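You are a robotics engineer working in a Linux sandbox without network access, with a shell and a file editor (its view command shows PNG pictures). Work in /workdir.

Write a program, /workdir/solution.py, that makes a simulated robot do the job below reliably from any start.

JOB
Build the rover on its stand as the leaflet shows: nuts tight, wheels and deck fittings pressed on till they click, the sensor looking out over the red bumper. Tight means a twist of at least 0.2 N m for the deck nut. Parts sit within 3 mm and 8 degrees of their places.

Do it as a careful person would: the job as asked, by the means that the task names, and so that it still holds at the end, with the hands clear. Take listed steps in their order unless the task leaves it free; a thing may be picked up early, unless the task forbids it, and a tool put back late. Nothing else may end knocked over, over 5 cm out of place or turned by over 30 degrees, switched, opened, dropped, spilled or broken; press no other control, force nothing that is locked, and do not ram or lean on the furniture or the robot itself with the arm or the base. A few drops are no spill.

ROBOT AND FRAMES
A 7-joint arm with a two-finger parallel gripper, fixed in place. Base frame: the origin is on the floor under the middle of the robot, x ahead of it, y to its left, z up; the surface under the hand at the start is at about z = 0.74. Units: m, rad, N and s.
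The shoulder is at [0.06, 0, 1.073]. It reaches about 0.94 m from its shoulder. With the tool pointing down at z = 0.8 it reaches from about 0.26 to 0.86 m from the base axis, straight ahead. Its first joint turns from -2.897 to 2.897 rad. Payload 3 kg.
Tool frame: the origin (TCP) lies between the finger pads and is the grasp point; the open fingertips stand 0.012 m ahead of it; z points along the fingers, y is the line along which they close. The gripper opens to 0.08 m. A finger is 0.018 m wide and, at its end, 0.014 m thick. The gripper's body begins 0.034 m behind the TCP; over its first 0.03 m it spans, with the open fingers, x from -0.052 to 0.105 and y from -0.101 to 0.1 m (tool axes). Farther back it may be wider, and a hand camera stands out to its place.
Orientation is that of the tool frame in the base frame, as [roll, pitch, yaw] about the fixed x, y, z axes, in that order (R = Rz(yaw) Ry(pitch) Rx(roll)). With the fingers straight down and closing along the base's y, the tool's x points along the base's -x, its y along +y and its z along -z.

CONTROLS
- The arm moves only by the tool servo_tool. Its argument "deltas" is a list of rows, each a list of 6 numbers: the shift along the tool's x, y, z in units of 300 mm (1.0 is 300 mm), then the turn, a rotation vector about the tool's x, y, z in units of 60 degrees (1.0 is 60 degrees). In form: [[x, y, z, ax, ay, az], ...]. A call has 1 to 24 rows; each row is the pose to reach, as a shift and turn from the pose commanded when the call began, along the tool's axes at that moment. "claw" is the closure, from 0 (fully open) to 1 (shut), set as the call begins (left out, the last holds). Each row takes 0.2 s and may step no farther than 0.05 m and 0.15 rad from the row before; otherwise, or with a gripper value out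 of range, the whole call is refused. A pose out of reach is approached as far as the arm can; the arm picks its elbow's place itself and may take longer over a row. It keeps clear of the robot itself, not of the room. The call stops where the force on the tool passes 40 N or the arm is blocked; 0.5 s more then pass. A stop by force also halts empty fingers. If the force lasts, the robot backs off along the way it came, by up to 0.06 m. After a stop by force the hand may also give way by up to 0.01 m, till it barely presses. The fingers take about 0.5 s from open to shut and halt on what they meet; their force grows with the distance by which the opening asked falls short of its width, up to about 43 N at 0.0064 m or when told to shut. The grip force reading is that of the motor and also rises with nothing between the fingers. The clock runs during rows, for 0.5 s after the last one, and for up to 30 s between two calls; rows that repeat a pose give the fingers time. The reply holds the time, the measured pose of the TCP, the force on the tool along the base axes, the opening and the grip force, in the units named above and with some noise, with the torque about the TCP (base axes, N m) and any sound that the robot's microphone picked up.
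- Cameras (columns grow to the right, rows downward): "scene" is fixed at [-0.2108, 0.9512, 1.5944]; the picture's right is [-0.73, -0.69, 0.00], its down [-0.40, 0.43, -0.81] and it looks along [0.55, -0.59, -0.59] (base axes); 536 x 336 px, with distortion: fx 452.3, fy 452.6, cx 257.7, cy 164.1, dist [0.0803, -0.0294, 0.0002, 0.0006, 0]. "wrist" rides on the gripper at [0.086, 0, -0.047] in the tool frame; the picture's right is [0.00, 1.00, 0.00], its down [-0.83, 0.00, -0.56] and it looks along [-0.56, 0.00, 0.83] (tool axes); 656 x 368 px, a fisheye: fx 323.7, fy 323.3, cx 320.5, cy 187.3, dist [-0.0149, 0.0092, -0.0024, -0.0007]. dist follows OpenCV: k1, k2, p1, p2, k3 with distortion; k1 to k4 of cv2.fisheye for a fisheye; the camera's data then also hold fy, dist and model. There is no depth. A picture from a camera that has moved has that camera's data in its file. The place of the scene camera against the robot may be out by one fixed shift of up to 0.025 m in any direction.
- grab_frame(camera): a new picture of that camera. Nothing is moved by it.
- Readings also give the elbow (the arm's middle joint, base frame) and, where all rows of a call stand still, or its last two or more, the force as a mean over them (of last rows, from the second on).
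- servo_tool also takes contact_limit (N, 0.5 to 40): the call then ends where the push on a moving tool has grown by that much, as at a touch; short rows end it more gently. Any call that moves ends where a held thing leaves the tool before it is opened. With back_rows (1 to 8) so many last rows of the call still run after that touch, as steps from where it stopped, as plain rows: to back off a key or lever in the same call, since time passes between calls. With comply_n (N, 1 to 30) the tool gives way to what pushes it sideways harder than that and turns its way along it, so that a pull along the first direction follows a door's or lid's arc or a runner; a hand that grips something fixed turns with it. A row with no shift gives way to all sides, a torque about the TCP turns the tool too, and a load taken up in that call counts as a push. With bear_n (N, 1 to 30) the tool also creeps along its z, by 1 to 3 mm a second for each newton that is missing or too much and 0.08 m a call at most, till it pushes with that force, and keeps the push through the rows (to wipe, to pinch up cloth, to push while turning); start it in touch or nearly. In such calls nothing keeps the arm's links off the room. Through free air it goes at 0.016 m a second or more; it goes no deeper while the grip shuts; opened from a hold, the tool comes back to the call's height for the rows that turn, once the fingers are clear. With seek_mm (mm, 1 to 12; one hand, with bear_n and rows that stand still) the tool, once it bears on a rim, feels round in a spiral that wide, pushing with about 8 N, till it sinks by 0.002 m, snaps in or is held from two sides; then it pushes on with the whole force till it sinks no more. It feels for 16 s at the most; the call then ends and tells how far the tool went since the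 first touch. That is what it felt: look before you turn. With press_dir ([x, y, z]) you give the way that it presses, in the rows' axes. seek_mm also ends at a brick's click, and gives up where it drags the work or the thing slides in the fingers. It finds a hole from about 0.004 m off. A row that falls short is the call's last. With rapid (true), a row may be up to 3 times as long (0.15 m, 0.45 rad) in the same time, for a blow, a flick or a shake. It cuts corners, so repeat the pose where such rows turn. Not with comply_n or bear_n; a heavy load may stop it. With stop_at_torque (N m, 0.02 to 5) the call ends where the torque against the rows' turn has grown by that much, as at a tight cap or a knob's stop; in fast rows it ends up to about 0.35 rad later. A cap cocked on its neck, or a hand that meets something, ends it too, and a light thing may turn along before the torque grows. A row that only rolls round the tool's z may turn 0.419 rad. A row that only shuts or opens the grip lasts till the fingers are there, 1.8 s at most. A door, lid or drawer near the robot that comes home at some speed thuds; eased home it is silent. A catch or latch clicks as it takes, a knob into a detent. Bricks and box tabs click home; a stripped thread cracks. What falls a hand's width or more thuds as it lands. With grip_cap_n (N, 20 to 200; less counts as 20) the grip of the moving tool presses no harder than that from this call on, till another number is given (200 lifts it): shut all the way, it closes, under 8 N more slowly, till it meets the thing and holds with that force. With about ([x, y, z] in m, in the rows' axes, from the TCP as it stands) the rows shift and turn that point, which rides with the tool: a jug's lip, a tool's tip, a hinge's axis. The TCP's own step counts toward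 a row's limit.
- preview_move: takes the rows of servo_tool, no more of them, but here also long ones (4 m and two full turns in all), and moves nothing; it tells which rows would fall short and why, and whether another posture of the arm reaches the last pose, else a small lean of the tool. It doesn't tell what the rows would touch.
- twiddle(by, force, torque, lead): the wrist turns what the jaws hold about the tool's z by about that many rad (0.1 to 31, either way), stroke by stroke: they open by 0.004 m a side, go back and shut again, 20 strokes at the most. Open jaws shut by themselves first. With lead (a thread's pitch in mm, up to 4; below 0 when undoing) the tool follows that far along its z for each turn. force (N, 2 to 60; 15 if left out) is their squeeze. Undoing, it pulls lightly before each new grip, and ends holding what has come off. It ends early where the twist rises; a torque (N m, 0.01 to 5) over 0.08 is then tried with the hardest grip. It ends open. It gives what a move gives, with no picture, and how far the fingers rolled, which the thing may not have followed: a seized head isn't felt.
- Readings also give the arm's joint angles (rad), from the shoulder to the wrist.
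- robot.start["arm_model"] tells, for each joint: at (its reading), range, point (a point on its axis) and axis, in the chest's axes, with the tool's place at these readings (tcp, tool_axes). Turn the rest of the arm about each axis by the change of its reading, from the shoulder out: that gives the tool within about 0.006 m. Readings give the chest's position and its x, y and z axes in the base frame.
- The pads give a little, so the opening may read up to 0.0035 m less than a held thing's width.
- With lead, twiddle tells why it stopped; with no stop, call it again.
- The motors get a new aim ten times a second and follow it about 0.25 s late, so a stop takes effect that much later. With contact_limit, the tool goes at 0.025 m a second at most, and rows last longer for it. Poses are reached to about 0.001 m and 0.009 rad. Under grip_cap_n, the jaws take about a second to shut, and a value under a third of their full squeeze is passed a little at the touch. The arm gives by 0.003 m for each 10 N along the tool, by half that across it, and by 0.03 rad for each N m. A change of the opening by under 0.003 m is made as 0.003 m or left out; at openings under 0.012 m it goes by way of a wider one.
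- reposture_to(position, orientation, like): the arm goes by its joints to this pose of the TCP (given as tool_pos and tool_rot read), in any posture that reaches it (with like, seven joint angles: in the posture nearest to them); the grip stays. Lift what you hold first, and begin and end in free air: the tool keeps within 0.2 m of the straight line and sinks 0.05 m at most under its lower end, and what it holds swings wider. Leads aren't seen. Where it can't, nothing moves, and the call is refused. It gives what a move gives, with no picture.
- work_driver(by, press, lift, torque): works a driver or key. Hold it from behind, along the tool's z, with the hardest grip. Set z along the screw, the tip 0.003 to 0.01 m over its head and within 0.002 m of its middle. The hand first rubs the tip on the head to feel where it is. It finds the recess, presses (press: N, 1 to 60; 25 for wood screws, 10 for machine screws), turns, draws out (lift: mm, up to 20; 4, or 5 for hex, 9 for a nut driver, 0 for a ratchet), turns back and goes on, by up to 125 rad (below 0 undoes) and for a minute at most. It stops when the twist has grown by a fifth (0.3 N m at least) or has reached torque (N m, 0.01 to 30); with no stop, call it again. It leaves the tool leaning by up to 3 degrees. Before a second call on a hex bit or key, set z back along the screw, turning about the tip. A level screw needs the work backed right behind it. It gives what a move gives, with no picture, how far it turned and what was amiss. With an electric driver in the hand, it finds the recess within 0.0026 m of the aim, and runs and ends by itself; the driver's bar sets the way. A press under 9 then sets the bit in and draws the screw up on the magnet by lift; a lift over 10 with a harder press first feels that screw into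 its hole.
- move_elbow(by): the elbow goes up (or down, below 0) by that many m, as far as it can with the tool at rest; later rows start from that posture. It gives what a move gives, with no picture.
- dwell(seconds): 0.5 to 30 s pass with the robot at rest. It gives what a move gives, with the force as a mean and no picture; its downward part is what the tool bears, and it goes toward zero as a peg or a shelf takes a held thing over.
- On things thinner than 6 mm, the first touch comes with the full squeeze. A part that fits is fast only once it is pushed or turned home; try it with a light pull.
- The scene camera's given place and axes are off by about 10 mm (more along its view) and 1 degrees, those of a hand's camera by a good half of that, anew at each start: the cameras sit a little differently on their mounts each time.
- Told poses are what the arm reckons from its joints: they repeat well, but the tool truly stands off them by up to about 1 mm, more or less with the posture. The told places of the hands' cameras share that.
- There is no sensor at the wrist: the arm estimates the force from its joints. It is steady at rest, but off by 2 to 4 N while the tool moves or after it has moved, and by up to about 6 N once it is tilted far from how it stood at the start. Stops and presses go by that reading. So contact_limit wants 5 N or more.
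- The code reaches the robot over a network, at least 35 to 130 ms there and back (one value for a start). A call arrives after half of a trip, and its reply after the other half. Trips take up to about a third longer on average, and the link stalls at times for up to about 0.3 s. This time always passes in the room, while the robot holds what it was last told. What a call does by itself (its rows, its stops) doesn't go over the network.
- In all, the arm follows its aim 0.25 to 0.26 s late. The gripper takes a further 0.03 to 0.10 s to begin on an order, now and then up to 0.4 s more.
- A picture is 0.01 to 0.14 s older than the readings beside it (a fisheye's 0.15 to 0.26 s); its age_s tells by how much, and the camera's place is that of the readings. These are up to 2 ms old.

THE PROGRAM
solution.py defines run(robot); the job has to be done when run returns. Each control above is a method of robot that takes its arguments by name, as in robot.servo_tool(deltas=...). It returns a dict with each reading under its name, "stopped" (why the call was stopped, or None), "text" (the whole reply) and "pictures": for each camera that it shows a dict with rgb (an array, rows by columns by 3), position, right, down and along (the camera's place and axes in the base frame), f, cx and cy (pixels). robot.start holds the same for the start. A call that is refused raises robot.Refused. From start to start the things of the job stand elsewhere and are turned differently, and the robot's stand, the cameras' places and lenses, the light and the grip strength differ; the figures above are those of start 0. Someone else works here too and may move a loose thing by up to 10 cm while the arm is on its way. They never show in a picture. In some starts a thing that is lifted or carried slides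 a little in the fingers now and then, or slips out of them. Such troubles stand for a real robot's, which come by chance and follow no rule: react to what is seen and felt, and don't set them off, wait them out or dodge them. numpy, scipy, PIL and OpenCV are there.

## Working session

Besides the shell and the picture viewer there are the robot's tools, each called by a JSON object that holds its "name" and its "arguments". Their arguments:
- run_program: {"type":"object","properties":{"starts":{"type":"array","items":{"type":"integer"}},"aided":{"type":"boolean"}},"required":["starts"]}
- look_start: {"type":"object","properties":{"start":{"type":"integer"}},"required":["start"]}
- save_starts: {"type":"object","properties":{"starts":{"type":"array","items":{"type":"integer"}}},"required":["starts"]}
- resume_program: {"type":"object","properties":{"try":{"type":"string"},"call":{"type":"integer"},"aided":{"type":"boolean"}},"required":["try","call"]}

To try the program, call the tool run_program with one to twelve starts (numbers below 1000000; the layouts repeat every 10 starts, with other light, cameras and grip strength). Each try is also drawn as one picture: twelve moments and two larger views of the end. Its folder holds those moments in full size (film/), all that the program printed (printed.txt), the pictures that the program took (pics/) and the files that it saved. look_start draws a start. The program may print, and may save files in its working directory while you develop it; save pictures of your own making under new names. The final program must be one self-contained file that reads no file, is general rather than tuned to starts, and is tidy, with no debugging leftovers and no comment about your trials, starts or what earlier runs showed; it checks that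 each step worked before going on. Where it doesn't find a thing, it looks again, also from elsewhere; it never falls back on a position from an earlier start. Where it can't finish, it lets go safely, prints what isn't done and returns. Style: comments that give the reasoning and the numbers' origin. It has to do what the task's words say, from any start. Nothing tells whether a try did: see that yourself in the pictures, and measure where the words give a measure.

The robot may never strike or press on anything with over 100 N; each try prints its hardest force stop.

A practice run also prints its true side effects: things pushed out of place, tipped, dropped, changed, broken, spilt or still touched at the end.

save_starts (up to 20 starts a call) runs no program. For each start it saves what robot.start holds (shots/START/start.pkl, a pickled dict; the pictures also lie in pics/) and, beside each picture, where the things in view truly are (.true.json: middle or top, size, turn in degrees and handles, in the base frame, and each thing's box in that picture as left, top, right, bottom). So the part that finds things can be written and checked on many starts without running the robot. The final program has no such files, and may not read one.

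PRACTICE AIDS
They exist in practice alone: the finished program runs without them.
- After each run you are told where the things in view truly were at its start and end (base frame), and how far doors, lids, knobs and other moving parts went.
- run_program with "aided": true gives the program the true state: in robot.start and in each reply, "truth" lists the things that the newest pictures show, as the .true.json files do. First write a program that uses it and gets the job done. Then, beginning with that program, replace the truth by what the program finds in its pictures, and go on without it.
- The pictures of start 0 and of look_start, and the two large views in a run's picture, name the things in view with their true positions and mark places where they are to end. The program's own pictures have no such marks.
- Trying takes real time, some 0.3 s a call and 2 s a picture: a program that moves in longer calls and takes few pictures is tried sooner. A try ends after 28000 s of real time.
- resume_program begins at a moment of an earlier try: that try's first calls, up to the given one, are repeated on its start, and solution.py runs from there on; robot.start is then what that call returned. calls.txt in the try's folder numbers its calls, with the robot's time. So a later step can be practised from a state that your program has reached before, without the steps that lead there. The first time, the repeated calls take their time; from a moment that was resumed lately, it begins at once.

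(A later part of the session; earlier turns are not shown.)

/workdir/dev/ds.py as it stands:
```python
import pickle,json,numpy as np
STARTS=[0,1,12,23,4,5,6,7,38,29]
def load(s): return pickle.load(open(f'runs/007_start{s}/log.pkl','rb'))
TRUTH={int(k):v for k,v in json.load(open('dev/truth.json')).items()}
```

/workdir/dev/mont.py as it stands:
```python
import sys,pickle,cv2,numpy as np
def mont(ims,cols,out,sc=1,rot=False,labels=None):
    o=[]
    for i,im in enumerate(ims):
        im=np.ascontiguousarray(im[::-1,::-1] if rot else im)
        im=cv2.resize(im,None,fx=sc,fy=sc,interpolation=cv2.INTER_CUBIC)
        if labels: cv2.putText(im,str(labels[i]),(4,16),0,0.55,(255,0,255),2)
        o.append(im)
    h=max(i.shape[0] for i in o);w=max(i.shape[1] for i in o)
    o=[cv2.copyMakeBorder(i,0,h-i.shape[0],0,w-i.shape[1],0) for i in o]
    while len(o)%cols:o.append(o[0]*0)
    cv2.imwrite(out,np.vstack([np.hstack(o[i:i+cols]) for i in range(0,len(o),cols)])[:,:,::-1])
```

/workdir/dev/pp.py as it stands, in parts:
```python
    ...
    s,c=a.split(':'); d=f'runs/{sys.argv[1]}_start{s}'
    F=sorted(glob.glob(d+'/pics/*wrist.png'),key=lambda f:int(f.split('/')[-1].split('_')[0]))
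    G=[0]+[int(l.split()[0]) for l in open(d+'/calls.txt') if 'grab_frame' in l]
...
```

```bash
cd /workdir && cat src/e_find.py
```

```text
# ---------------------------------------------------------------------------
# Finding things: colour blobs say where to try, a drawn template says how the
# thing lies, and its edges then give the exact pose.
# ---------------------------------------------------------------------------
UNKNOWN = COLOUR["hand"]


def match_table():
    """MATCH[expected, seen]: +1 where a pixel bears a paint out, -1 where it belies it."""
    M = 2 * np.eye(len(PAINT)) - 1
    c = COLOUR
    M[c["brass"], c["yellow"]] = 1
    M[[c["brass"], c["yellow"]], c["wood"]] = 0  # yellow blurred into grey
    M[c["white"], c["wood"]] = 0  # white lit by the cradle
    M[c["label"], [c["white"], c["table"], c["black"], c["wood"]]] = 1, 0, 0, 0  # it has print on it
    M[c["steel"], [c["table"], c["white"], c["black"]]] = 0, 0.6, -0.4
    M[c["hole"], [c["table"], c["black"], c["wood"], c["yellow"], c["white"], c["orange"]]] = 0.5, 1, 0.5, 0, 0, 0
    M[:, UNKNOWN] = M[UNKNOWN] = M[c["table"]] = 0
    return M


MATCH = match_table()
# The same for what lies behind a part.  The table may be in shade or in the sun.
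BACK = MATCH.copy()
BACK[COLOUR["table"], :UNKNOWN] = -1
BACK[COLOUR["table"], [COLOUR["table"], COLOUR["white"], COLOUR["black"]]] = 0.3, 0, 0
BACK[COLOUR["white"], COLOUR["table"]] = BACK[COLOUR["steel"], COLOUR["table"]] = 0.3


def paints(picture):
    """The paint of each pixel.  The limits lie midway between the paints' hues and saturations."""
    hue, sat, value = cv2.split(cv2.cvtColor(cv2.GaussianBlur(picture.rgb, (3, 3), 0.6), cv2.COLOR_RGB2HSV))
    hue = (hue + 60) % 360 - 60
    label = np.where(sat < 0.33, COLOUR["table"], UNKNOWN).astype(np.uint8)
    label[(value < 0.45) & (sat < 0.5)] = COLOUR["black"]
    for name, low, high, least in (("wood", 20, 48, 0.33), ("blue", 205, 240, 0.5), ("red", -25, 11, 0.5),
                                   ("orange", 11, 30, 0.66), ("yellow", 31, 64, 0.62), ("green", 95, 155, 0.33)):
        label[(hue > low) & (hue < high) & (sat > least) & (value > (0.45 if name == "wood" else 0.18))] = COLOUR[name]
    # White is grey that is brighter than any 45 mm square of grey it could be part of.
    grey = label == COLOUR["table"]
    span = (picture.eye[2] - TABLE_Z) / max(-picture.T[2, 2], 0.6)
    square = np.ones((int(picture.focal[0] * 0.045 / span) | 1,) * 2, np.uint8)
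    inner = cv2.erode(grey.astype(np.uint8), np.ones((5, 5), np.uint8)) > 0
    floor = cv2.erode(np.where(inner, cv2.blur(value, (5, 5)), 9).astype(np.float32), square)
    ground = cv2.dilate(np.where(floor < 9, floor, 0).astype(np.float32), square)
    label[grey & (value > 1.2 * ground)] = COLOUR["white"]
    columns, rows = np.meshgrid(*map(np.arange, picture.size))
    label[~picture.inside(np.dstack([columns, rows]), 1)] = UNKNOWN
    return cover(picture, label, picture.hand)


def cover(picture, label, bodies):
    """Blot these bodies out of a picture of labels."""
    for body in bodies:
        for solid in body.shape.solids:
            points = apply(body.T @ solid.T, solid.points)
            points = points[unit(points - picture.eye) @ picture.T[:3, 2] > 0.3]
            if len(points) > 2:
                hull = cv2.convexHull(np.round(picture.project(points)).astype(np.int32))
                cv2.fillConvexPoly(label, hull, UNKNOWN)
                cv2.polylines(label, [hull], True, UNKNOWN, 3)
    return label


def blobs(picture, label, colour, z):
    """Middle (at height z) and area of each patch of one paint."""
    mask = cv2.morphologyEx((label == colour).astype(np.uint8), cv2.MORPH_OPEN, np.ones((2, 2), np.uint8))
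    _, _, stats, centres = cv2.connectedComponentsWithStats(mask)
    keep = np.flatnonzero(stats[1:, 4] > 12) + 1
    if not len(keep):
        return []
    points = picture.on_plane(centres[keep], z)
    areas = stats[keep, 4] * ((points - picture.eye) ** 2).sum(1) / picture.focal.prod()
    return list(zip(points, areas))


def template(picture, body, count, others=()):
    """A grid of pixels over the body, the paint that each should show, and the grid's pitch."""
    reach = picture.focal[0] * body.shape.radius / np.linalg.norm(body.middle - picture.eye) * 1.1
    steps = np.linspace(-reach, reach, count)
    pixels = picture.project(body.middle) + np.stack(np.meshgrid(steps, steps), -1).reshape(-1, 2)
    _, colour, normal, owner = cast([body, *others], picture.eye, picture.rays(pixels))
    colour[(colour == COLOUR["white"]) & (normal[:, 2] < 0.7)] = COLOUR["steel"]  # in shade it is as grey as the table
    hit = owner[:, 0] == 0
    return pixels[hit], colour[hit], steps[1] - steps[0]


def look_up(label, pixels):
    u = np.clip(np.round(pixels).astype(int), 0, np.array(label.shape[::-1]) - 1)
    return label[u[..., 1], u[..., 0]]


def slide(picture, label, body, count, stride):
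    """Slide the body's template over the labels: the best share of it borne out, and the pose there."""
    pixels, colour, pitch = template(picture, body, count)
    steps = np.arange(-6, 7) * pitch * stride
    shifts = np.stack(np.meshgrid(steps, steps), -1).reshape(-1, 2)
    score = MATCH[colour, look_up(label, pixels + shifts[:, None])].sum(1) - 1e-3 * np.abs(shifts).sum(1)
    best = score.argmax()
    middle = picture.on_plane(picture.project(body.middle) + shifts[best], body.middle[2])[0]
    return score[best] / max(len(colour), 1), moved(body.T, middle - body.middle)


def spun(T, about, angle):
    """T turned about the upright through a point."""
    return pose(about) @ rot_z(angle) @ pose(-about) @ T


def guesses(picture, label, kind, rests, spot):
    """The poses near the spot under which the kind best covers the labels."""
    rough = []
    for rest in rests:
        alike = kind.fold if abs(rest[2, 2]) > 0.9 else 1
        turns = 24 // alike if alike else 1
        trials = [slide(picture, label, Part(kind, shift(*spot[:2]) @ rot_z(i * 15 * DEG) @ rest), 20, 1.2)
                  for i in range(turns)]
        rough += [t for i, t in enumerate(trials) if t[0] >= max(trials[i - 1][0], trials[(i + 1) % turns][0])]
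    rough.sort(key=lambda t: -t[0])
    fine = [max((slide(picture, label, Part(kind, spun(T, apply(T, kind.shape.middle), a * DEG)), 32, 0.4)
                 for a in (0, -5, 5, -10, 10)), key=lambda t: t[0])
            for share, T in rough[:4] if share > max(0.1, 0.65 * rough[0][0])]
    return [T for share, T in fine if share > max(0.15, 0.7 * max(f[0] for f in fine))]


def likeness(body, pictures, others):
    """How well the paints agree, from -1 to 1.  Small patches, like a wheel's cap, weigh more than their share."""
    total, count = np.zeros(len(PAINT)), np.zeros(len(PAINT))
    for picture in pictures:
        pixels, colour, _ = template(picture, body, 40, others)
        seen = look_up(picture.labels, pixels)
        told = (seen != UNKNOWN) & (~np.isin(colour, (COLOUR["steel"], COLOUR["label"])) | (MATCH[colour, seen] != 0))
        np.add.at(total, colour[told], MATCH[colour, seen][told])
        np.add.at(count, colour[told], 1)
    return (total / np.sqrt(count + 9)).sum() / max((count / np.sqrt(count + 9)).sum(), 1e-6)


def seeing(body, pictures, most):
    """The nearest of the pictures that have the body in their frame."""
    fit_in = [p for p in pictures if p.inside(p.project(body.middle), 8)]
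    return sorted(fit_in, key=lambda p: np.linalg.norm(p.eye - body.middle))[:most]


def hidden(body, eye, others):
    """The share of the body that other things hide from the eye."""
    sight = apply(body.T, body.shape.points[::len(body.shape.points) // 30]) - eye
    return np.mean(cast(near(body, others), eye, unit(sight))[0] < np.linalg.norm(sight, axis=1) - 3 * MM)


def near(body, others, distance=0.12):
    return [o for o in others if o is not body and
            np.linalg.norm(o.middle - body.middle) < distance + o.shape.radius + body.shape.radius]


# A part on the table may shift and turn on it; the table's height is known to about half a millimetre.
ON_TABLE = np.array([10 * MM, 10 * MM, 0.3 * MM, 0.2 * DEG, 0.2 * DEG, 20 * DEG])
WIDE = 9, 6, 4, 3, 2, 2  # reaches (px) for a fit that may start some 5 mm off
SURE = 0.45  # a score that only the real thing gets, even from afar
FAIR = 0.33  # look-alikes stay under 0.3
GLIMPSE = 8  # edges of less weight than this, some 25 px of them, prove little


def judge(part, pictures, others, slack=ON_TABLE, axes=None, reaches=(6, 4, 3, 2, 2)):
    """Fit the part and score it from 0 to 1 by its edges and its paints."""
    others = near(part, others)
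    share, part.weight = fit(part, pictures, others, slack, axes, reaches)
    part.share = share * min(part.weight / GLIMPSE, 1)
    part.score = part.share * max(likeness(part, pictures, others), 0)
    return part.score


def overlap(a, b):
    inner = apply(a.T, 0.5 * (a.shape.points[::5] + a.shape.middle))
    return b.distance(inner).min() < 0


def search(kind, wanted, pictures, known, where, fallen=False):
    """What looks like this kind at places that `where` admits, the best first."""
    rests = kind.laid + kind.fallen * fallen
    height = apply(rests[0], kind.shape.middle)[2]
    size = kind.shape.radius ** 2
    seeds = []
    for picture in pictures:
        label = cover(picture, picture.labels.copy(), known)
        seeds += [(np.linalg.norm(spot - picture.eye) * (1 + abs(np.log(area / size / 1.3))), spot, picture, label)
                  for spot, area in blobs(picture, label, kind.key, height)
                  if 0.08 * size < area < 8 * size and where(spot)]
    best = []
    for _, spot, picture, label in sorted(seeds, key=lambda s: s[0]):
        if any(p.score > SURE and np.linalg.norm(p.middle - spot) < 0.9 * kind.shape.radius for p in best):
            continue
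        for T in guesses(picture, label, kind, rests, spot):
            part = Part(kind, T)
            judge(part, seeing(part, pictures, 3), known)
            rivals = [p for p in best if overlap(part, p)]
            if part.score > max([0.1] + [p.score for p in rivals]) and \
                    not any(overlap(part, o) for o in near(part, known, 0)):
                best = [p for p in best if p not in rivals] + [part]
        if sum(p.score > SURE for p in best) >= wanted:
            break
    return sorted(best, key=lambda p: -p.score)


@functools.cache
def surface(kind):
    """About 200 points all over a kind, from its middle, with their normals and paints."""
    random, middle, rows = np.random.default_rng(0), 2 * EZ, []
    body = Body(kind.shape, pose(middle - kind.shape.middle))
    for along in unit(random.normal(size=(60, 3))):
        eye = middle - along
        rays = unit(along + random.uniform(-1, 1, (40, 2)) @ frame(along, EX)[:3, :2].T * kind.shape.radius)
        depth, colour, normal, owner = cast([body], eye, rays)
        rows.append(np.c_[eye + rays * depth[:, None] - middle, normal, colour][owner[:, 0] == 0])
    rows = random.permutation(np.vstack(rows))[:200]
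    colour = rows[:, 6].astype(int)
    return rows[:, :3], rows[:, 3:6], np.where(colour == COLOUR["white"], COLOUR["steel"], colour)


class Backdrop:
    """What a picture would show, at every third pixel, if there were only the known bodies."""

    def __init__(self, picture, known):
        self.picture = picture
        self.pixels = np.dstack(np.meshgrid(*(np.arange(0, n, 3) for n in picture.size)))
        self.rays = picture.rays(self.pixels).reshape(*self.pixels.shape[:2], 3)
        depth, colour, _, _ = cast(known, picture.eye, self.rays.reshape(-1, 3))
        self.depth, self.colour = depth.reshape(self.rays.shape[:2]), colour.reshape(self.rays.shape[:2])

    def unexplained(self, kind):
        """Where a paint of this kind shows that is not expected: the points on the backdrop, and the rays to them."""
        seen = look_up(self.picture.labels, self.pixels)
        own = (seen == kind.key) | (seen == COLOUR["table"]) & (kind.key == COLOUR["white"])
        odd = cv2.erode((own & (BACK[self.colour, seen] <= 0)).astype(np.uint8), np.ones((2, 2), np.uint8)) > 0
        return np.c_[self.picture.eye + self.rays[odd] * self.depth[odd, None], self.rays[odd]]

    def gain(self, points, normals, colour):
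        """How much better the picture is explained by each of these sets of surface points."""
        view = self.picture.eye - points
        span, pixels = np.linalg.norm(view, axis=-1), self.picture.project(points)
        seen = look_up(self.picture.labels, pixels)
        shown = np.maximum((normals * view).sum(-1) / span, 0) * (span < look_up(self.depth, pixels / 3) + 3 * MM)
        return (shown * (MATCH[colour, seen] - BACK[look_up(self.colour, pixels / 3), seen])).sum(-1)


# A part that leans on something may be any way round.
ASKEW = np.r_[[4 * MM] * 3, [8 * DEG] * 3]


def rummage(kind, pictures, known, where):
    """Look, where `where` admits, for a part that has fallen on something: neither its height nor its lie is known.

    Random poses in front of the unexplained patches are improved step by step; the best is returned, or None."""
    backdrops, random = [Backdrop(p, known) for p in pictures], np.random.default_rng(0)
    patches = np.vstack([b.unexplained(kind) for b in backdrops])
    (points, normals, colour), size = surface(kind), kind.shape.radius
    patches = patches[where(patches[:, :3] - patches[:, 3:] * size)]
    if len(patches) < 4:
        return None

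    def gain(R, p):
        at, facing = points @ R.transpose(0, 2, 1) + p[:, None], normals @ R.transpose(0, 2, 1)
        sunk = np.maximum(TABLE_Z - at[..., 2].min(1) - 2 * MM, 0)
        return sum(b.gain(at, facing, colour) for b in backdrops) - 5 * sunk / MM - 1000 * ~where(p)

    def jolts(n, angle):
        return Rotation.from_rotvec(random.normal(0, angle, (n, 3))).as_matrix()

    n = 2400
    lies = np.array([rot_z(a * DEG) @ rest for rest in kind.rests for a in range(0, 360, 10)])[:, :3, :3]
    picks = random.choice(patches, n)
    R = jolts(n, 0.3) @ random.choice(lies, n)
    p = picks[:, :3] - picks[:, 3:] * random.uniform(0, size + 0.01, (n, 1)) + random.normal(0, 0.3 * size, (n, 3))
    value = gain(R, p)
    for stage, keep in enumerate((100, 60, 60, 40, 40, 24, 24, 16, 16, 12)):
        best, brood, scale = np.argsort(-value)[:keep], 900 // keep, 0.8 ** stage
        R, p = np.repeat(R[best], brood, 0), np.repeat(p[best], brood, 0)
        child = np.arange(len(p)) % brood > 0  # the first of each brood is the parent itself
        R[child] = jolts(child.sum(), 0.25 * scale) @ R[child]
        p[child] += random.normal(0, (0.1 * size + 2 * MM) * scale, (child.sum(), 3))
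        value = gain(R, p).reshape(keep, brood)
        best = np.arange(keep) * brood + value.argmax(1)
        R, p, value = R[best], p[best], value.max(1)
    parts = [Part(kind, pose(p[i], R[i]) @ pose(-kind.shape.middle) @ flip)
             for i in np.argsort(-value)[:5] if value[i] > 0 for flip in kind.flips]
    for part in parts:
        judge(part, pictures, known, ASKEW, reaches=WIDE)
    parts = [part for part in parts if rests_on(part, known)]
    # A pose that hides a piece of the part may score as well as the true one, but it accounts for fewer edges.
    least = 0.85 * max([part.score for part in parts], default=0)
    return max((part for part in parts if part.score >= least), key=lambda p: p.score * p.weight, default=None)


def slide_outline(picture, slope, part):
    """Slide the part's outline up to 25 mm over the slopes of brightness: the best score, and the part there."""
    edges = Edges(picture, part, [])
    if not len(edges.points):
        return 0, part
    reach = 0.025 * picture.focal[0] / np.linalg.norm(part.middle - picture.eye)
    shifts = np.stack(np.meshgrid(*[np.arange(-reach, reach, 2)] * 2), -1).reshape(-1, 1, 2)
    pixels, normal, weight = (a[::len(a) // 40 + 1] for a in (edges.pixels(), edges.normal, edges.weight))
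    gx, gy = sample(slope, pixels + shifts).transpose(2, 0, 1)
    # An edge counts in full from 4 % of the brightness a pixel on; one that runs across it counts against it.
    merit = np.abs(gx * normal[:, 0] + gy * normal[:, 1]) - np.abs(gx * normal[:, 1] - gy * normal[:, 0])
    score = np.clip(merit / 0.04, -1, 1) @ weight / (weight.sum() + 2)
    middle = picture.on_plane(picture.project(part.middle) + shifts[score.argmax()], part.middle[2])[0]
    return score.max(), Part(part.kind, moved(part.T, middle - part.middle))


def trace(kind, pictures, known, spots):
    """Look round these spots on the table for a part by its outline alone.  The best is returned, or None.

    That finds a white part in deep shade, where it is as grey as the table."""
    lies = [rot_z(a * DEG) @ rest for rest in kind.rests
            for a in range(0, 360 if kind.fold else 180 if abs(rest[2, 2]) < 0.5 else 1, 20)]
    trials = []
    for picture in pictures:
        light = np.log(cv2.GaussianBlur(picture.rgb.mean(2), (0, 0), 1) + 0.05)
        slope = np.dstack(np.gradient(light)[::-1])
        slope[cover(picture, picture.labels.copy(), known) == UNKNOWN] = 0
        for spot in spots:
            parts = [Part(kind, shift(*spot[:2]) @ T) for T in lies]
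            if seeing(parts[0], [picture], 1) and hidden(parts[0], picture.eye, known) < 1:
                trials += [slide_outline(picture, slope, part) for part in parts]
    parts = [part for _, part in sorted(trials, key=lambda t: -t[0])[:20]]
    for part in parts:
        judge(part, pictures, known)
    note("trace", [(round(float(t[0]), 2), round(float(t[1].share), 2), round(t[1].weight)) for t in sorted(trials, key=lambda t: -t[0])[:20:2]])  #D
    parts = [p for p in parts if p.weight > 2 * GLIMPSE and not any(overlap(p, o) for o in near(p, known, 0))]
    return max(parts, key=lambda p: p.share, default=None)


def rests_on(part, known):
    """Whether the part touches the table or a body, and is not sunk in one."""
    points = part.points
    distance = np.min([points[:, 2] - TABLE_Z] + [b.distance(points) for b in near(part, known, 0.01)], 0)
    return distance.min() < 4 * MM and np.mean(distance < -2 * MM) < 0.2


def find_leaflet(pictures, chassis):
    """The leaflet leans back at 60 degrees behind the rover; its white foot is a long straight edge on the table."""
    back, across = np.meshgrid(np.arange(0.1, 0.5, 0.004), np.arange(-0.6, 0.6, 0.005), indexing="ij")
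    grid = np.stack([-back, across, 0 * back], -1)
    best = -np.inf, None
    for yaw in np.arange(-26, 27, 2) * DEG:
        F = pose(np.r_[chassis.T[:2, 3], TABLE_Z]) @ rot_z(heading(chassis.T[:, 0]) + yaw)
        step, count = np.zeros((2, len(back) - 3, back.shape[1]))
        for picture in pictures:
            pixels = picture.project(apply(F, grid))
            white, seen = sample(picture.rgb, pixels).min(2), look_up(picture.labels, pixels) != UNKNOWN
            both = seen[3:] & seen[:-3]
            step += both * (np.clip(white[3:] - np.maximum(white[:-3], 0.85), 0, 0.35) - 0.1)
            count += both
        score = cv2.blur(step / np.maximum(count, 1), (int(LEAFLET_WIDTH / 0.005), 1), borderType=cv2.BORDER_CONSTANT)
        i, j = np.unravel_index(score.argmax(), score.shape)
        if score[i, j] > best[0]:
            best = score[i, j], F @ pose(grid[i + 1, j]) @ rot_y(60 * DEG)
    return Body(LEAFLET, best[1]) if best[0] > 0.06 else None
```

```bash
cd /workdir && ls runs/022_start31222 runs/022_start31222/film; wc -l runs/022_start31222/calls.txt; cut -c1-120 runs/022_start31222/calls.txt | sed -n 1,200p | awk '{printf "%s %s %s | ", $1,$2,$NF} NR%6==0{print ""}'; cat dev/lib.py
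```

```text
runs/022_start31222:
calls.txt
film
film.png
pics
printed.txt
solution.py

runs/022_start31222/film:
00_0s.png
01_66s.png
02_106s.png
03_157s.png
04_243s.png
05_356s.png
06_447s.png
07_623s.png
08_869s.png
09_1080s.png
10_1268s.png
11_1418s.png
586 runs/022_start31222/calls.txt
1 2.8 servo_tool | 2 3.5 grab_frame | 3 5.4 servo_tool | 4 6.1 grab_frame | 5 7.8 servo_tool | 6 8.6 grab_frame | 
7 12.1 servo_tool | 8 12.8 grab_frame | 9 14.5 servo_tool | 10 15.2 grab_frame | 11 20.2 servo_tool | 12 21.0 grab_frame | 
13 23.0 servo_tool | 14 23.8 grab_frame | 15 26.1 servo_tool | 16 26.9 grab_frame | 17 29.2 servo_tool | 18 29.9 grab_frame | 
19 31.9 servo_tool | 20 32.7 grab_frame | 21 65.7 servo_tool | 22 66.4 grab_frame | 23 67.9 servo_tool | 24 68.7 grab_frame | 
25 71.5 servo_tool | 26 72.2 grab_frame | 27 74.4 servo_tool | 28 75.2 grab_frame | 29 77.9 servo_tool | 30 78.6 grab_frame | 
31 80.2 servo_tool | 32 81.0 grab_frame | 33 83.2 servo_tool | 34 84.0 grab_frame | 35 88.1 servo_tool | 36 88.8 grab_frame | 
37 92.3 servo_tool | 38 93.2 grab_frame | 39 95.5 servo_tool | 40 96.2 grab_frame | 41 105.6 servo_tool | 42 106.8 servo_tool | 
43 107.6 grab_frame | 44 108.6 servo_tool | 45 109.4 grab_frame | 46 112.6 servo_tool | 47 114.1 servo_tool | 48 115.6 servo_tool | 
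49 121.8 servo_tool | 50 124.0 servo_tool | 51 124.7 grab_frame | 52 125.7 servo_tool | 53 127.7 servo_tool | 54 128.8 servo_tool | 
55 137.5 servo_tool | 56 138.4 servo_tool | 57 139.8 servo_tool | 58 140.5 grab_frame | 59 143.3 servo_tool | 60 144.1 grab_frame | 
61 147.4 servo_tool | 62 148.8 servo_tool | 63 150.4 servo_tool | 64 156.7 servo_tool | 65 157.8 servo_tool | 66 158.6 grab_frame | 
67 159.6 servo_tool | 68 161.6 servo_tool | 69 162.7 servo_tool | 70 179.5 servo_tool | 71 180.4 servo_tool | 72 181.4 servo_tool | 
73 182.2 servo_tool | 74 188.6 servo_tool | 75 189.5 servo_tool | 76 190.8 servo_tool | 77 192.2 servo_tool | 78 194.8 servo_tool | 
79 195.6 grab_frame | 80 198.0 servo_tool | 81 198.8 grab_frame | 82 203.2 servo_tool | 83 204.0 grab_frame | 84 218.1 servo_tool | 
85 218.9 grab_frame | 86 220.7 servo_tool | 87 221.5 grab_frame | 88 223.2 servo_tool | 89 224.0 grab_frame | 90 229.5 servo_tool | 
91 230.3 grab_frame | 92 233.6 servo_tool | 93 234.3 grab_frame | 94 237.4 servo_tool | 95 238.3 grab_frame | 96 243.3 servo_tool | 
97 247.1 servo_tool | 98 247.8 grab_frame | 99 254.4 servo_tool | 100 255.2 grab_frame | 101 259.5 servo_tool | 102 260.2 grab_frame | 
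103 263.5 servo_tool | 104 264.5 servo_tool | 105 266.0 servo_tool | 106 269.5 servo_tool | 107 270.2 grab_frame | 108 271.2 servo_tool | 
109 273.2 servo_tool | 110 274.3 servo_tool | 111 278.1 servo_tool | 112 279.1 servo_tool | 113 280.4 servo_tool | 114 281.2 grab_frame | 
115 283.4 servo_tool | 116 284.2 grab_frame | 117 287.6 servo_tool | 118 288.6 servo_tool | 119 290.1 servo_tool | 120 293.3 servo_tool | 
121 294.1 grab_frame | 122 295.1 servo_tool | 123 297.2 servo_tool | 124 298.3 servo_tool | 125 315.1 servo_tool | 126 315.8 servo_tool | 
127 317.2 servo_tool | 128 318.7 servo_tool | 129 319.5 grab_frame | 130 322.8 servo_tool | 131 323.5 grab_frame | 132 327.0 servo_tool | 
133 328.4 servo_tool | 134 330.0 servo_tool | 135 333.2 servo_tool | 136 334.8 servo_tool | 137 336.7 servo_tool | 138 337.6 servo_tool | 
139 338.6 servo_tool | 140 339.9 servo_tool | 141 343.4 servo_tool | 142 344.1 grab_frame | 143 347.5 servo_tool | 144 348.4 servo_tool | 
145 350.0 servo_tool | 146 356.4 servo_tool | 147 357.5 servo_tool | 148 358.3 grab_frame | 149 359.4 servo_tool | 150 360.7 servo_tool | 
151 361.8 servo_tool | 152 364.9 servo_tool | 153 365.9 servo_tool | 154 366.7 servo_tool | 155 374.3 servo_tool | 156 375.5 servo_tool | 
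157 377.6 servo_tool | 158 378.8 servo_tool | 159 379.5 servo_tool | 160 380.5 servo_tool | 161 382.0 servo_tool | 162 384.1 servo_tool | 
163 384.8 grab_frame | 164 387.5 servo_tool | 165 388.3 grab_frame | 166 392.8 servo_tool | 167 393.5 grab_frame | 168 397.9 servo_tool | 
169 398.6 grab_frame | 170 402.1 servo_tool | 171 403.1 servo_tool | 172 404.6 servo_tool | 173 407.9 servo_tool | 174 408.6 servo_tool | 
175 409.6 servo_tool | 176 410.9 servo_tool | 177 411.9 servo_tool | 178 412.7 grab_frame | 179 415.2 servo_tool | 180 415.9 grab_frame | 
181 420.2 servo_tool | 182 421.0 grab_frame | 183 436.1 servo_tool | 184 436.9 grab_frame | 185 439.0 servo_tool | 186 439.7 grab_frame | 
187 441.6 servo_tool | 188 442.3 grab_frame | 189 447.0 servo_tool | 190 447.7 grab_frame | 191 451.3 servo_tool | 192 452.4 servo_tool | 
193 453.9 servo_tool | 194 460.6 servo_tool | 195 461.6 servo_tool | 196 462.3 grab_frame | 197 463.4 servo_tool | 198 464.7 servo_tool | 
199 465.9 servo_tool | 200 477.5 servo_tool | import sys,glob,pickle,json; sys.path.insert(0,'dev')
for f in sorted(glob.glob('src/[a-z]_*.py')): exec(compile(open(f).read(),f,'exec'))
from mont import mont
from ds import *
np.set_printoptions(suppress=True,linewidth=170,precision=3)
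def overlay(p,bodies,others=(),sc=4,pad=15,gain=120,found=True):
    E=[Edges(p,b,[o for o in list(bodies)+list(others) if o is not b]) for b in bodies]; E=[e for e in E if len(e.points)]
    U=p.project(np.vstack([apply(b.T,b.shape.points) for b in bodies]))
    lo=np.clip(U.min(0)-pad,0,p.size-20).astype(int);hi=np.clip(U.max(0)+pad,lo+20,p.size).astype(int)
    im=np.clip(p.rgb[lo[1]:hi[1],lo[0]:hi[0]]*gain,0,255).astype(np.uint8)
    im=cv2.resize(im,None,fx=sc,fy=sc,interpolation=cv2.INTER_CUBIC)
    for e in E:
        e.search(2); r=e.misfit()
        for u,w,s,m in zip(e.pixels(),e.weight,e.strength,r):
            c=(0,255,0) if s>0.3 and abs(m)<0.7 else (255,0,255)
            cv2.circle(im,tuple((((u-lo+0.5)*sc-0.5)*4).astype(int)),5 if w>0.3 else 2,c,-1,cv2.LINE_AA,2)
    return im
class Dummy:
    class Refused(Exception): pass
def offline(path):
    S=pickle.load(open(path,'rb')); P=S if 'state' in S else None
    if P: S=P['state']
    r=Dummy(); r.start={**S['reading'],**S['model']}
    job=Job(r); thaw(job,S); DEV['job']=job; DEV['model']=S['model']
    if P:
        DEV['truth']=P['truth']
        job.pic=Picture(P['data']['wrist'],job.arm.mount,fingers(job.arm.T,job.arm.opening))
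    return job
LOG=sys.stdout
```

```bash
cd /workdir && cat > dev/pc.py <<'EOF'
# pictures by call number: pc.py RUN call call ... -> v/a.png (3 a row)
import sys,glob,cv2,numpy as np
d='runs/'+sys.argv[1]
F=sorted(glob.glob(d+'/pics/*wrist.png'),key=lambda f:int(f.split('/')[-1].split('_')[0]))
G=[0]+[int(l.split()[0]) for l in open(d+'/calls.txt') if 'grab_frame' in l]
ims=[]
for c in sys.argv[2:]:
    i=G.index(int(c)); im=cv2.imread(F[i])[:,60:596].copy(); cv2.putText(im,f'call {c}',(5,20),0,0.7,(0,0,255),2); ims.append(im)
while len(ims)%3: ims.append(0*ims[0])
cv2.imwrite('v/a.png',np.vstack([np.hstack(ims[k:k+3]) for k in range(0,len(ims),3)]))
EOF
python3 dev/pc.py 022_start31222 60 66 79 81 83 102 107 116 121; cut -c1-120 runs/022_start31222/calls.txt | sed -n 200,330p | awk '{printf "%s %s %s | ", $1,$2,$NF} NR%6==0{print ""}'
```

```text
200 477.5 servo_tool | 201 478.5 servo_tool | 202 479.8 servo_tool | 203 480.6 grab_frame | 204 485.4 servo_tool | 205 486.8 servo_tool | 
206 487.5 grab_frame | 207 490.1 servo_tool | 208 490.8 grab_frame | 209 495.0 servo_tool | 210 495.7 grab_frame | 211 500.8 servo_tool | 
212 501.6 grab_frame | 213 505.1 servo_tool | 214 506.0 servo_tool | 215 507.6 servo_tool | 216 510.0 servo_tool | 217 511.6 servo_tool | 
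218 512.8 servo_tool | 219 513.6 servo_tool | 220 514.3 servo_tool | 221 515.7 servo_tool | 222 520.4 servo_tool | 223 521.1 grab_frame | 
224 526.3 servo_tool | 225 527.7 servo_tool | 226 528.5 grab_frame | 227 531.0 servo_tool | 228 531.8 grab_frame | 229 535.9 servo_tool | 
230 536.7 grab_frame | 231 541.7 servo_tool | 232 542.5 grab_frame | 233 548.4 servo_tool | 234 549.9 servo_tool | 235 550.6 grab_frame | 
236 555.6 servo_tool | 237 557.0 servo_tool | 238 557.8 grab_frame | 239 560.1 servo_tool | 240 560.8 grab_frame | 241 565.0 servo_tool | 
242 565.7 grab_frame | 243 570.5 servo_tool | 244 571.2 grab_frame | 245 577.2 servo_tool | 246 578.4 servo_tool | 247 579.1 grab_frame | 
248 584.3 servo_tool | 249 585.6 servo_tool | 250 586.4 grab_frame | 251 588.9 servo_tool | 252 589.7 grab_frame | 253 593.9 servo_tool | 
254 594.7 grab_frame | 255 599.5 servo_tool | 256 600.2 grab_frame | 257 606.5 servo_tool | 258 607.8 servo_tool | 259 608.6 grab_frame | 
260 613.6 servo_tool | 261 615.2 servo_tool | 262 616.0 grab_frame | 263 618.4 servo_tool | 264 619.2 grab_frame | 265 623.5 servo_tool | 
266 624.2 grab_frame | 267 629.5 servo_tool | 268 630.2 grab_frame | 269 636.4 servo_tool | 270 637.8 servo_tool | 271 638.5 grab_frame | 
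272 643.8 servo_tool | 273 645.2 servo_tool | 274 645.9 grab_frame | 275 648.5 servo_tool | 276 649.3 grab_frame | 277 653.6 servo_tool | 
278 654.4 grab_frame | 279 660.2 servo_tool | 280 661.0 grab_frame | 281 667.7 servo_tool | 282 668.8 servo_tool | 283 669.6 grab_frame | 
284 674.8 servo_tool | 285 676.2 servo_tool | 286 676.9 grab_frame | 287 679.4 servo_tool | 288 680.1 grab_frame | 289 684.3 servo_tool | 
290 685.1 grab_frame | 291 691.3 servo_tool | 292 692.0 grab_frame | 293 699.4 servo_tool | 294 700.8 servo_tool | 295 701.5 grab_frame | 
296 707.0 servo_tool | 297 708.3 servo_tool | 298 709.2 grab_frame | 299 711.8 servo_tool | 300 712.5 grab_frame | 301 716.9 servo_tool | 
302 717.6 grab_frame | 303 722.7 servo_tool | 304 723.4 grab_frame | 305 729.7 servo_tool | 306 731.0 servo_tool | 307 731.8 grab_frame | 
308 737.1 servo_tool | 309 738.5 servo_tool | 310 739.2 grab_frame | 311 741.7 servo_tool | 312 742.4 grab_frame | 313 746.6 servo_tool | 
314 747.4 grab_frame | 315 753.7 servo_tool | 316 754.5 grab_frame | 317 761.2 servo_tool | 318 762.6 servo_tool | 319 763.3 grab_frame | 
320 768.8 servo_tool | 321 770.1 servo_tool | 322 770.9 grab_frame | 323 773.4 servo_tool | 324 774.1 grab_frame | 325 778.4 servo_tool | 
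326 779.1 grab_frame | 327 784.7 servo_tool | 328 785.5 grab_frame | 329 791.9 servo_tool | 330 793.3 servo_tool | 
```

View /workdir/v/a.png

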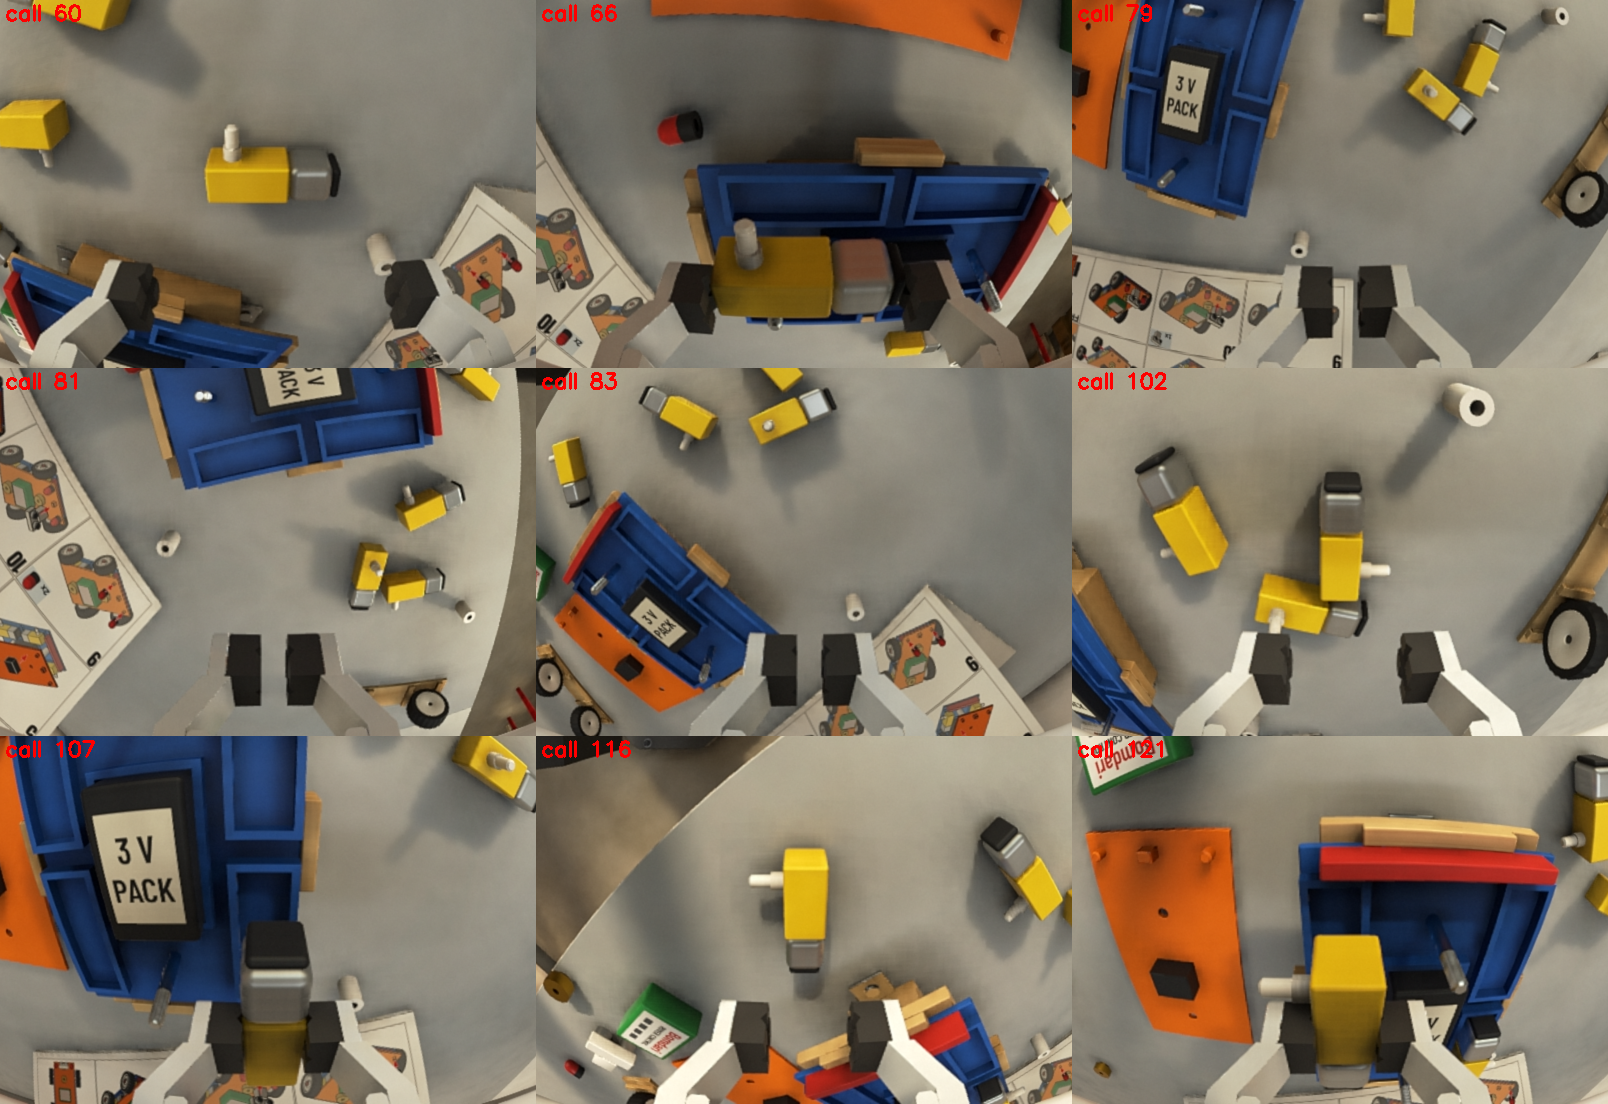

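```bash
cd /workdir && python3 dev/pc.py 022_start31222 142 148 163 178 180 223 226 228 230
```

```text
(no output)
```

View /workdir/v/a.png

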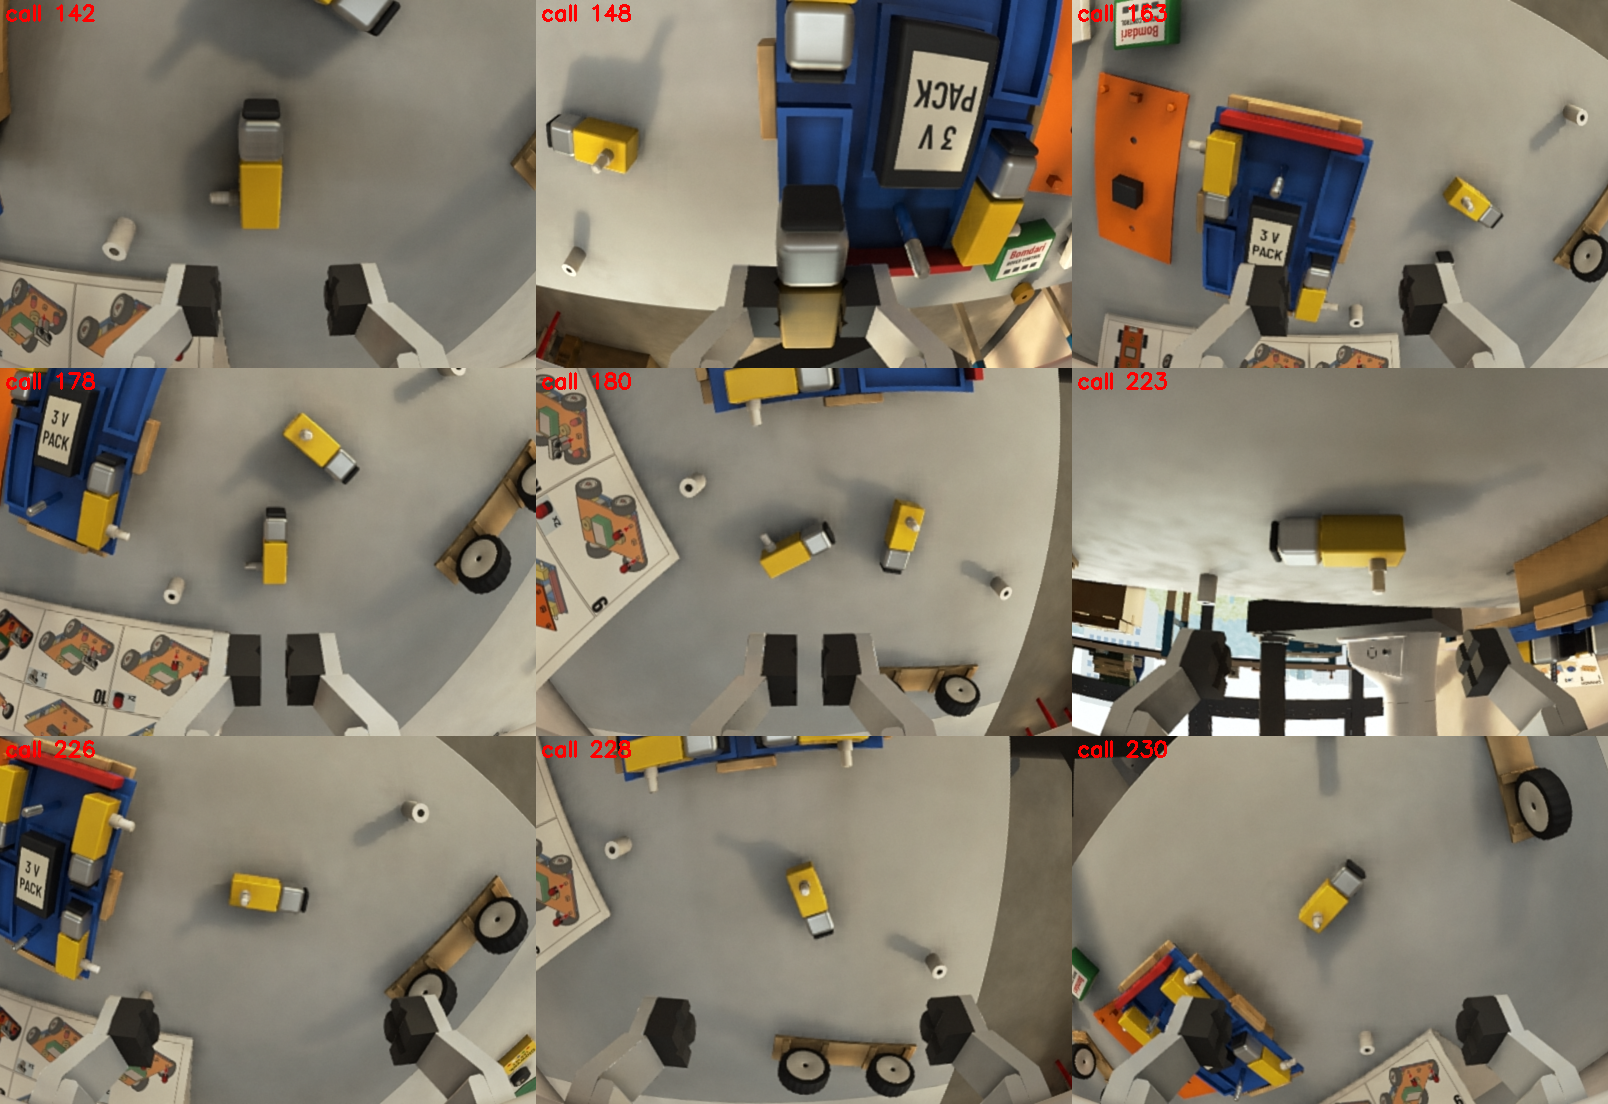

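```bash
cd /workdir && python3 - <<'EOF'
import json,glob
F=sorted(glob.glob('runs/022_start31222/pics/*wrist.json'),key=lambda f:int(f.split('/')[-1].split('_')[0]))
print(len(F),F[:3]); j=json.load(open(F[30])); print({k:(v if len(str(v))<100 else '...') for k,v in j.items()})
EOF
cat src/f_arm.py | sed -n 150,316p
```

```text
216 ['runs/022_start31222/pics/000_wrist.json', 'runs/022_start31222/pics/002_wrist.json', 'runs/022_start31222/pics/005_wrist.json']
{'position': [0.3256, 0.5687, 0.9257], 'right': [-0.8674, 0.4976, -0.0067], 'down': [0.4776, 0.8361, 0.2699], 'along': [0.1399, 0.2309, -0.9629], 'f': 323.7, 'cx': 320.5, 'cy': 187.3, 'fy': 323.3, 'dist': [-0.0149, 0.0092, -0.0024, -0.0007], 'model': 'fisheye', 'age_s': 0.223}
        self.robot, self.reading = robot, robot.start
        self.kinematics = Kinematics(robot.start)
        self.mount = np.eye(4)
        self.load = None  # the part in the fingers ...
        self.hold = None  # ... and the tool's pose in that part's frame
        self.heard = ""

    @property
    def T(self):
        return pose(self.reading["tool_pos"], Rotation.from_euler("xyz", self.reading["tool_rot"]).as_matrix())

    @property
    def opening(self):
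        return self.reading["grip_width"]

    @property
    def force(self):
        return np.array(self.reading["force"])

    def call(self, control, **arguments):
        try:
            self.reading = getattr(self.robot, control)(**arguments)
        except self.robot.Refused as refusal:
            raise Trouble(f"{control} was refused: {refusal}")
        self.heard += "".join(line for line in self.reading["text"].splitlines() if line.startswith("heard"))
        if self.load:
            self.load.T = self.T @ inv(self.hold)
        return self.reading

    def rows(self, poses, **options):
        """Pass through these poses.  Returns whether the arm went all the way.

        A call's rows count from the pose last commanded, for which the measured one stands in."""
        origin = self.T
        for i in range(0, len(poses), 20):
            steps = [inv(origin) @ T for T in poses[i:i + 20]]
            deltas = [[float(v) for v in np.r_[D[:3, 3] / 0.3, rotvec(D) / (60 * DEG)]] for D in steps]
            reply = self.call("servo_tool", deltas=deltas, **options)
            if reply["stopped"] or "out of reach" in reply["text"]:
                return False
            origin = origin @ steps[-1]
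        return True

    def line(self, T, step=0.02, **options):
        distance, angle = gap(self.T, T)
        n = int(max(distance / step, angle / 0.1)) + 1
        return self.rows([blend(self.T, T, k / n) for k in range(1, n + 1)], **options)

    def grip(self, opening):
        self.rows([self.T], claw=closure(opening))

    def picture(self):
        time.sleep(0.7)  # the arm settles, and the picture is up to 0.26 s old
        data = self.robot.grab_frame(camera="wrist")["pictures"]["wrist"]
        return Picture(data, self.mount, fingers(self.T, self.opening))

    def strain(self, poses, room, swivel=0.8):
        """A cost for each pose that grows toward the joints' ends.

        It is inf where the arm can't get with its links clear of things and its elbow within `swivel` of upright."""
        if not len(poses):
            return np.zeros(0)
        model = self.kinematics
        q, good = model.solve(poses)
        good &= (np.abs(q[:, 2]) < swivel) & room.links_clear(model.forward(q)[1])
        excess = np.maximum([q[:, 3] - 2.75, 1.1 - q[:, 3], np.abs(q[:, 2]) - 0.3, -0.15 - q[:, 5]], 0)
        roll = q[:, 6] - (model.low[6] + model.high[6]) / 2
        return np.where(good, [8, 4, 3, 4] @ excess + roll ** 2 / 12, np.inf)

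    def margin(self, T, room, width):
        """How far the hand at T, and what it holds, keep off things and off the table."""
        clear = min(room.clearance(T, width), room.height(T) - room.floor)
        return min(clear, room.load_clearance(Body(self.load.shape, T @ inv(self.hold)))) if self.load else clear

    def passes(self, T, room, width):
        """Whether the hand may go across at T, even if a loose thing has been moved.

        The empty hand passes over the tallest of them (a wheel, 61 mm).  A load goes just
        over the flat ones (24 mm), so that it has not far to fall if it slips out."""
        lowest = room.height(T)
        if self.load:
            lowest = min(lowest, apply(T @ inv(self.hold), self.load.shape.points)[:, 2].min() - TABLE_Z)
        return lowest > (CARRY if self.load else 0.07) and self.margin(T, room, width) > 0.65 * FAR

    def across(self, ends, room, width, least):
        """Postures from above one end to above the other: no lower than `least`, nor higher than need be."""
        model = self.kinematics
        n = int(np.abs(ends[1] - ends[0]) @ LEVERS / 0.015) + 2
        seeds, index = np.linspace(*ends, n), np.arange(n)
        poses = model.forward(seeds)[0]
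        a, b = poses[[0, -1], :3, 3]
        heights = np.maximum(np.linspace(a[2], b[2], n), least)
        if self.load and not least:  # the hand turns about its load, which stays over the table
            reach, angle = np.linspace(np.hypot(*a[:2]), np.hypot(*b[:2]), n), np.linspace(heading(a), heading(b), n)
            poses[:, 0, 3], poses[:, 1, 3] = reach * np.cos(angle), reach * np.sin(angle)
            heights[1:-1] = min(a[2], b[2])
        base = np.where(index < n / 2, a[2], b[2])
        postures, blocked = seeds.copy(), np.ones(n, bool)
        for attempt in range(16):
            poses[:, 2, 3], before = (heights - 0.012 * np.abs(index - index[:, None])).max(1), poses[:, 2, 3].copy()
            new = np.flatnonzero(blocked | (poses[:, 2, 3] != before))
            # Away from the ends the arm draws back from its joints' limits, so it may not follow exactly.
            spare = 0.05 + 0.02 * np.minimum(index, index[::-1]) + 1.5 * np.maximum(poses[:, 2, 3] - base, 0)
            postures[new] = model.solve(poses[new], seeds[new], np.minimum(spare[new], 0.2))[0]
            reached, joints, _ = model.forward(postures[new])
            blocked[new] = [not (clear and self.passes(T, room, width))
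                            for T, clear in zip(reached, room.links_clear(joints))]
            if not blocked.any():
                return postures
            heights = poses[:, 2, 3] + blocked * (0.008 + 0.003 * attempt)
        return None

    def way(self, goal, room, width, least):
        """Poses that lead up, across and down to the goal; None if there is no room."""
        model = self.kinematics
        ends = model.solve([self.T], self.reading["joint angles"], 0.02)[0][0], model.solve([goal])[0][0]
        stops = self.across(ends, room, width, least)
        if stops is None:
            return None
        legs = []
        for T, q, top in zip((self.T, goal), ends, model.forward(stops[[0, -1]])[0]):
            rise = np.linspace(0, max(top[2, 3] - T[2, 3], 0), 5)[1:-1]
            legs.append([q, *model.solve([moved(T, h * EZ) for h in rise], q, np.minimum(0.05 + 1.5 * rise, 0.2))[0]])
        stops = [*legs[0], *stops, *legs[1][::-1]]
        q = np.vstack([np.linspace(u, v, int(np.abs(v - u) @ LEVERS / 0.012) + 2)[1:]
                       for u, v in zip(stops, stops[1:])])
        poses = model.forward(q)[0]
        # Going up and down, the way may be nearly as narrow as it is at its ends.
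        narrow = min(3 * MM, *(0.6 * self.margin(T, room, width) - MM for T in (self.T, goal)))
        return [self.T, *poses, goal] if all(self.margin(T, room, width) > narrow for T in poses) else None

    def travel(self, goal, room, opening=None):
        """Go to the goal, within a few mm, at 0.2 m/s or with a load at half that."""
        options = {} if opening is None else {"claw": closure(opening)}
        # The arm places its elbow itself, so it may fall short where the model would not; a higher way helps then.
        for least in (0, 0.92, 0.98, 1.08):
            way = self.way(goal, room, max(self.opening, opening or 0), least)
            if way:
                self.rows(thin(way, 0.022 if self.load else 0.04, 0.135), **options)
                if self.reading["stopped"]:
                    raise Trouble("the part slipped out" if "left the tool" in self.reading["text"] else
                                  "the arm was stopped on its way")
                distance, angle = gap(self.T, goal)
                if distance < 0.008 and angle < 0.05:
                    return
            note("travel: no way" if not way else "travel: fell short", least)  #D
        raise Trouble("the arm finds no way to get there")


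def closure(opening):
    return float(np.clip(1 - opening / OPEN, 0, 1))


def thin(poses, step, angle):
    """As few of the poses after the first as keep the steps between them this short, and cut no corner."""
    kept = [poses[0]]
    for last, T in zip(poses, poses[1:]):
        chord, before = T[:3, 3] - kept[-1][:3, 3], last[:3, 3] - kept[-1][:3, 3]
        if np.linalg.norm(chord) > step or gap(T, kept[-1])[1] > angle or \
                np.linalg.norm(np.cross(before, unit(chord))) > 4 * MM:
            kept.append(last)
    return kept[1:] + [poses[-1]]


def lean(T):
    """The tool's angle from straight down."""
    return np.arccos(np.clip(-T[2, 2], -1, 1))
```

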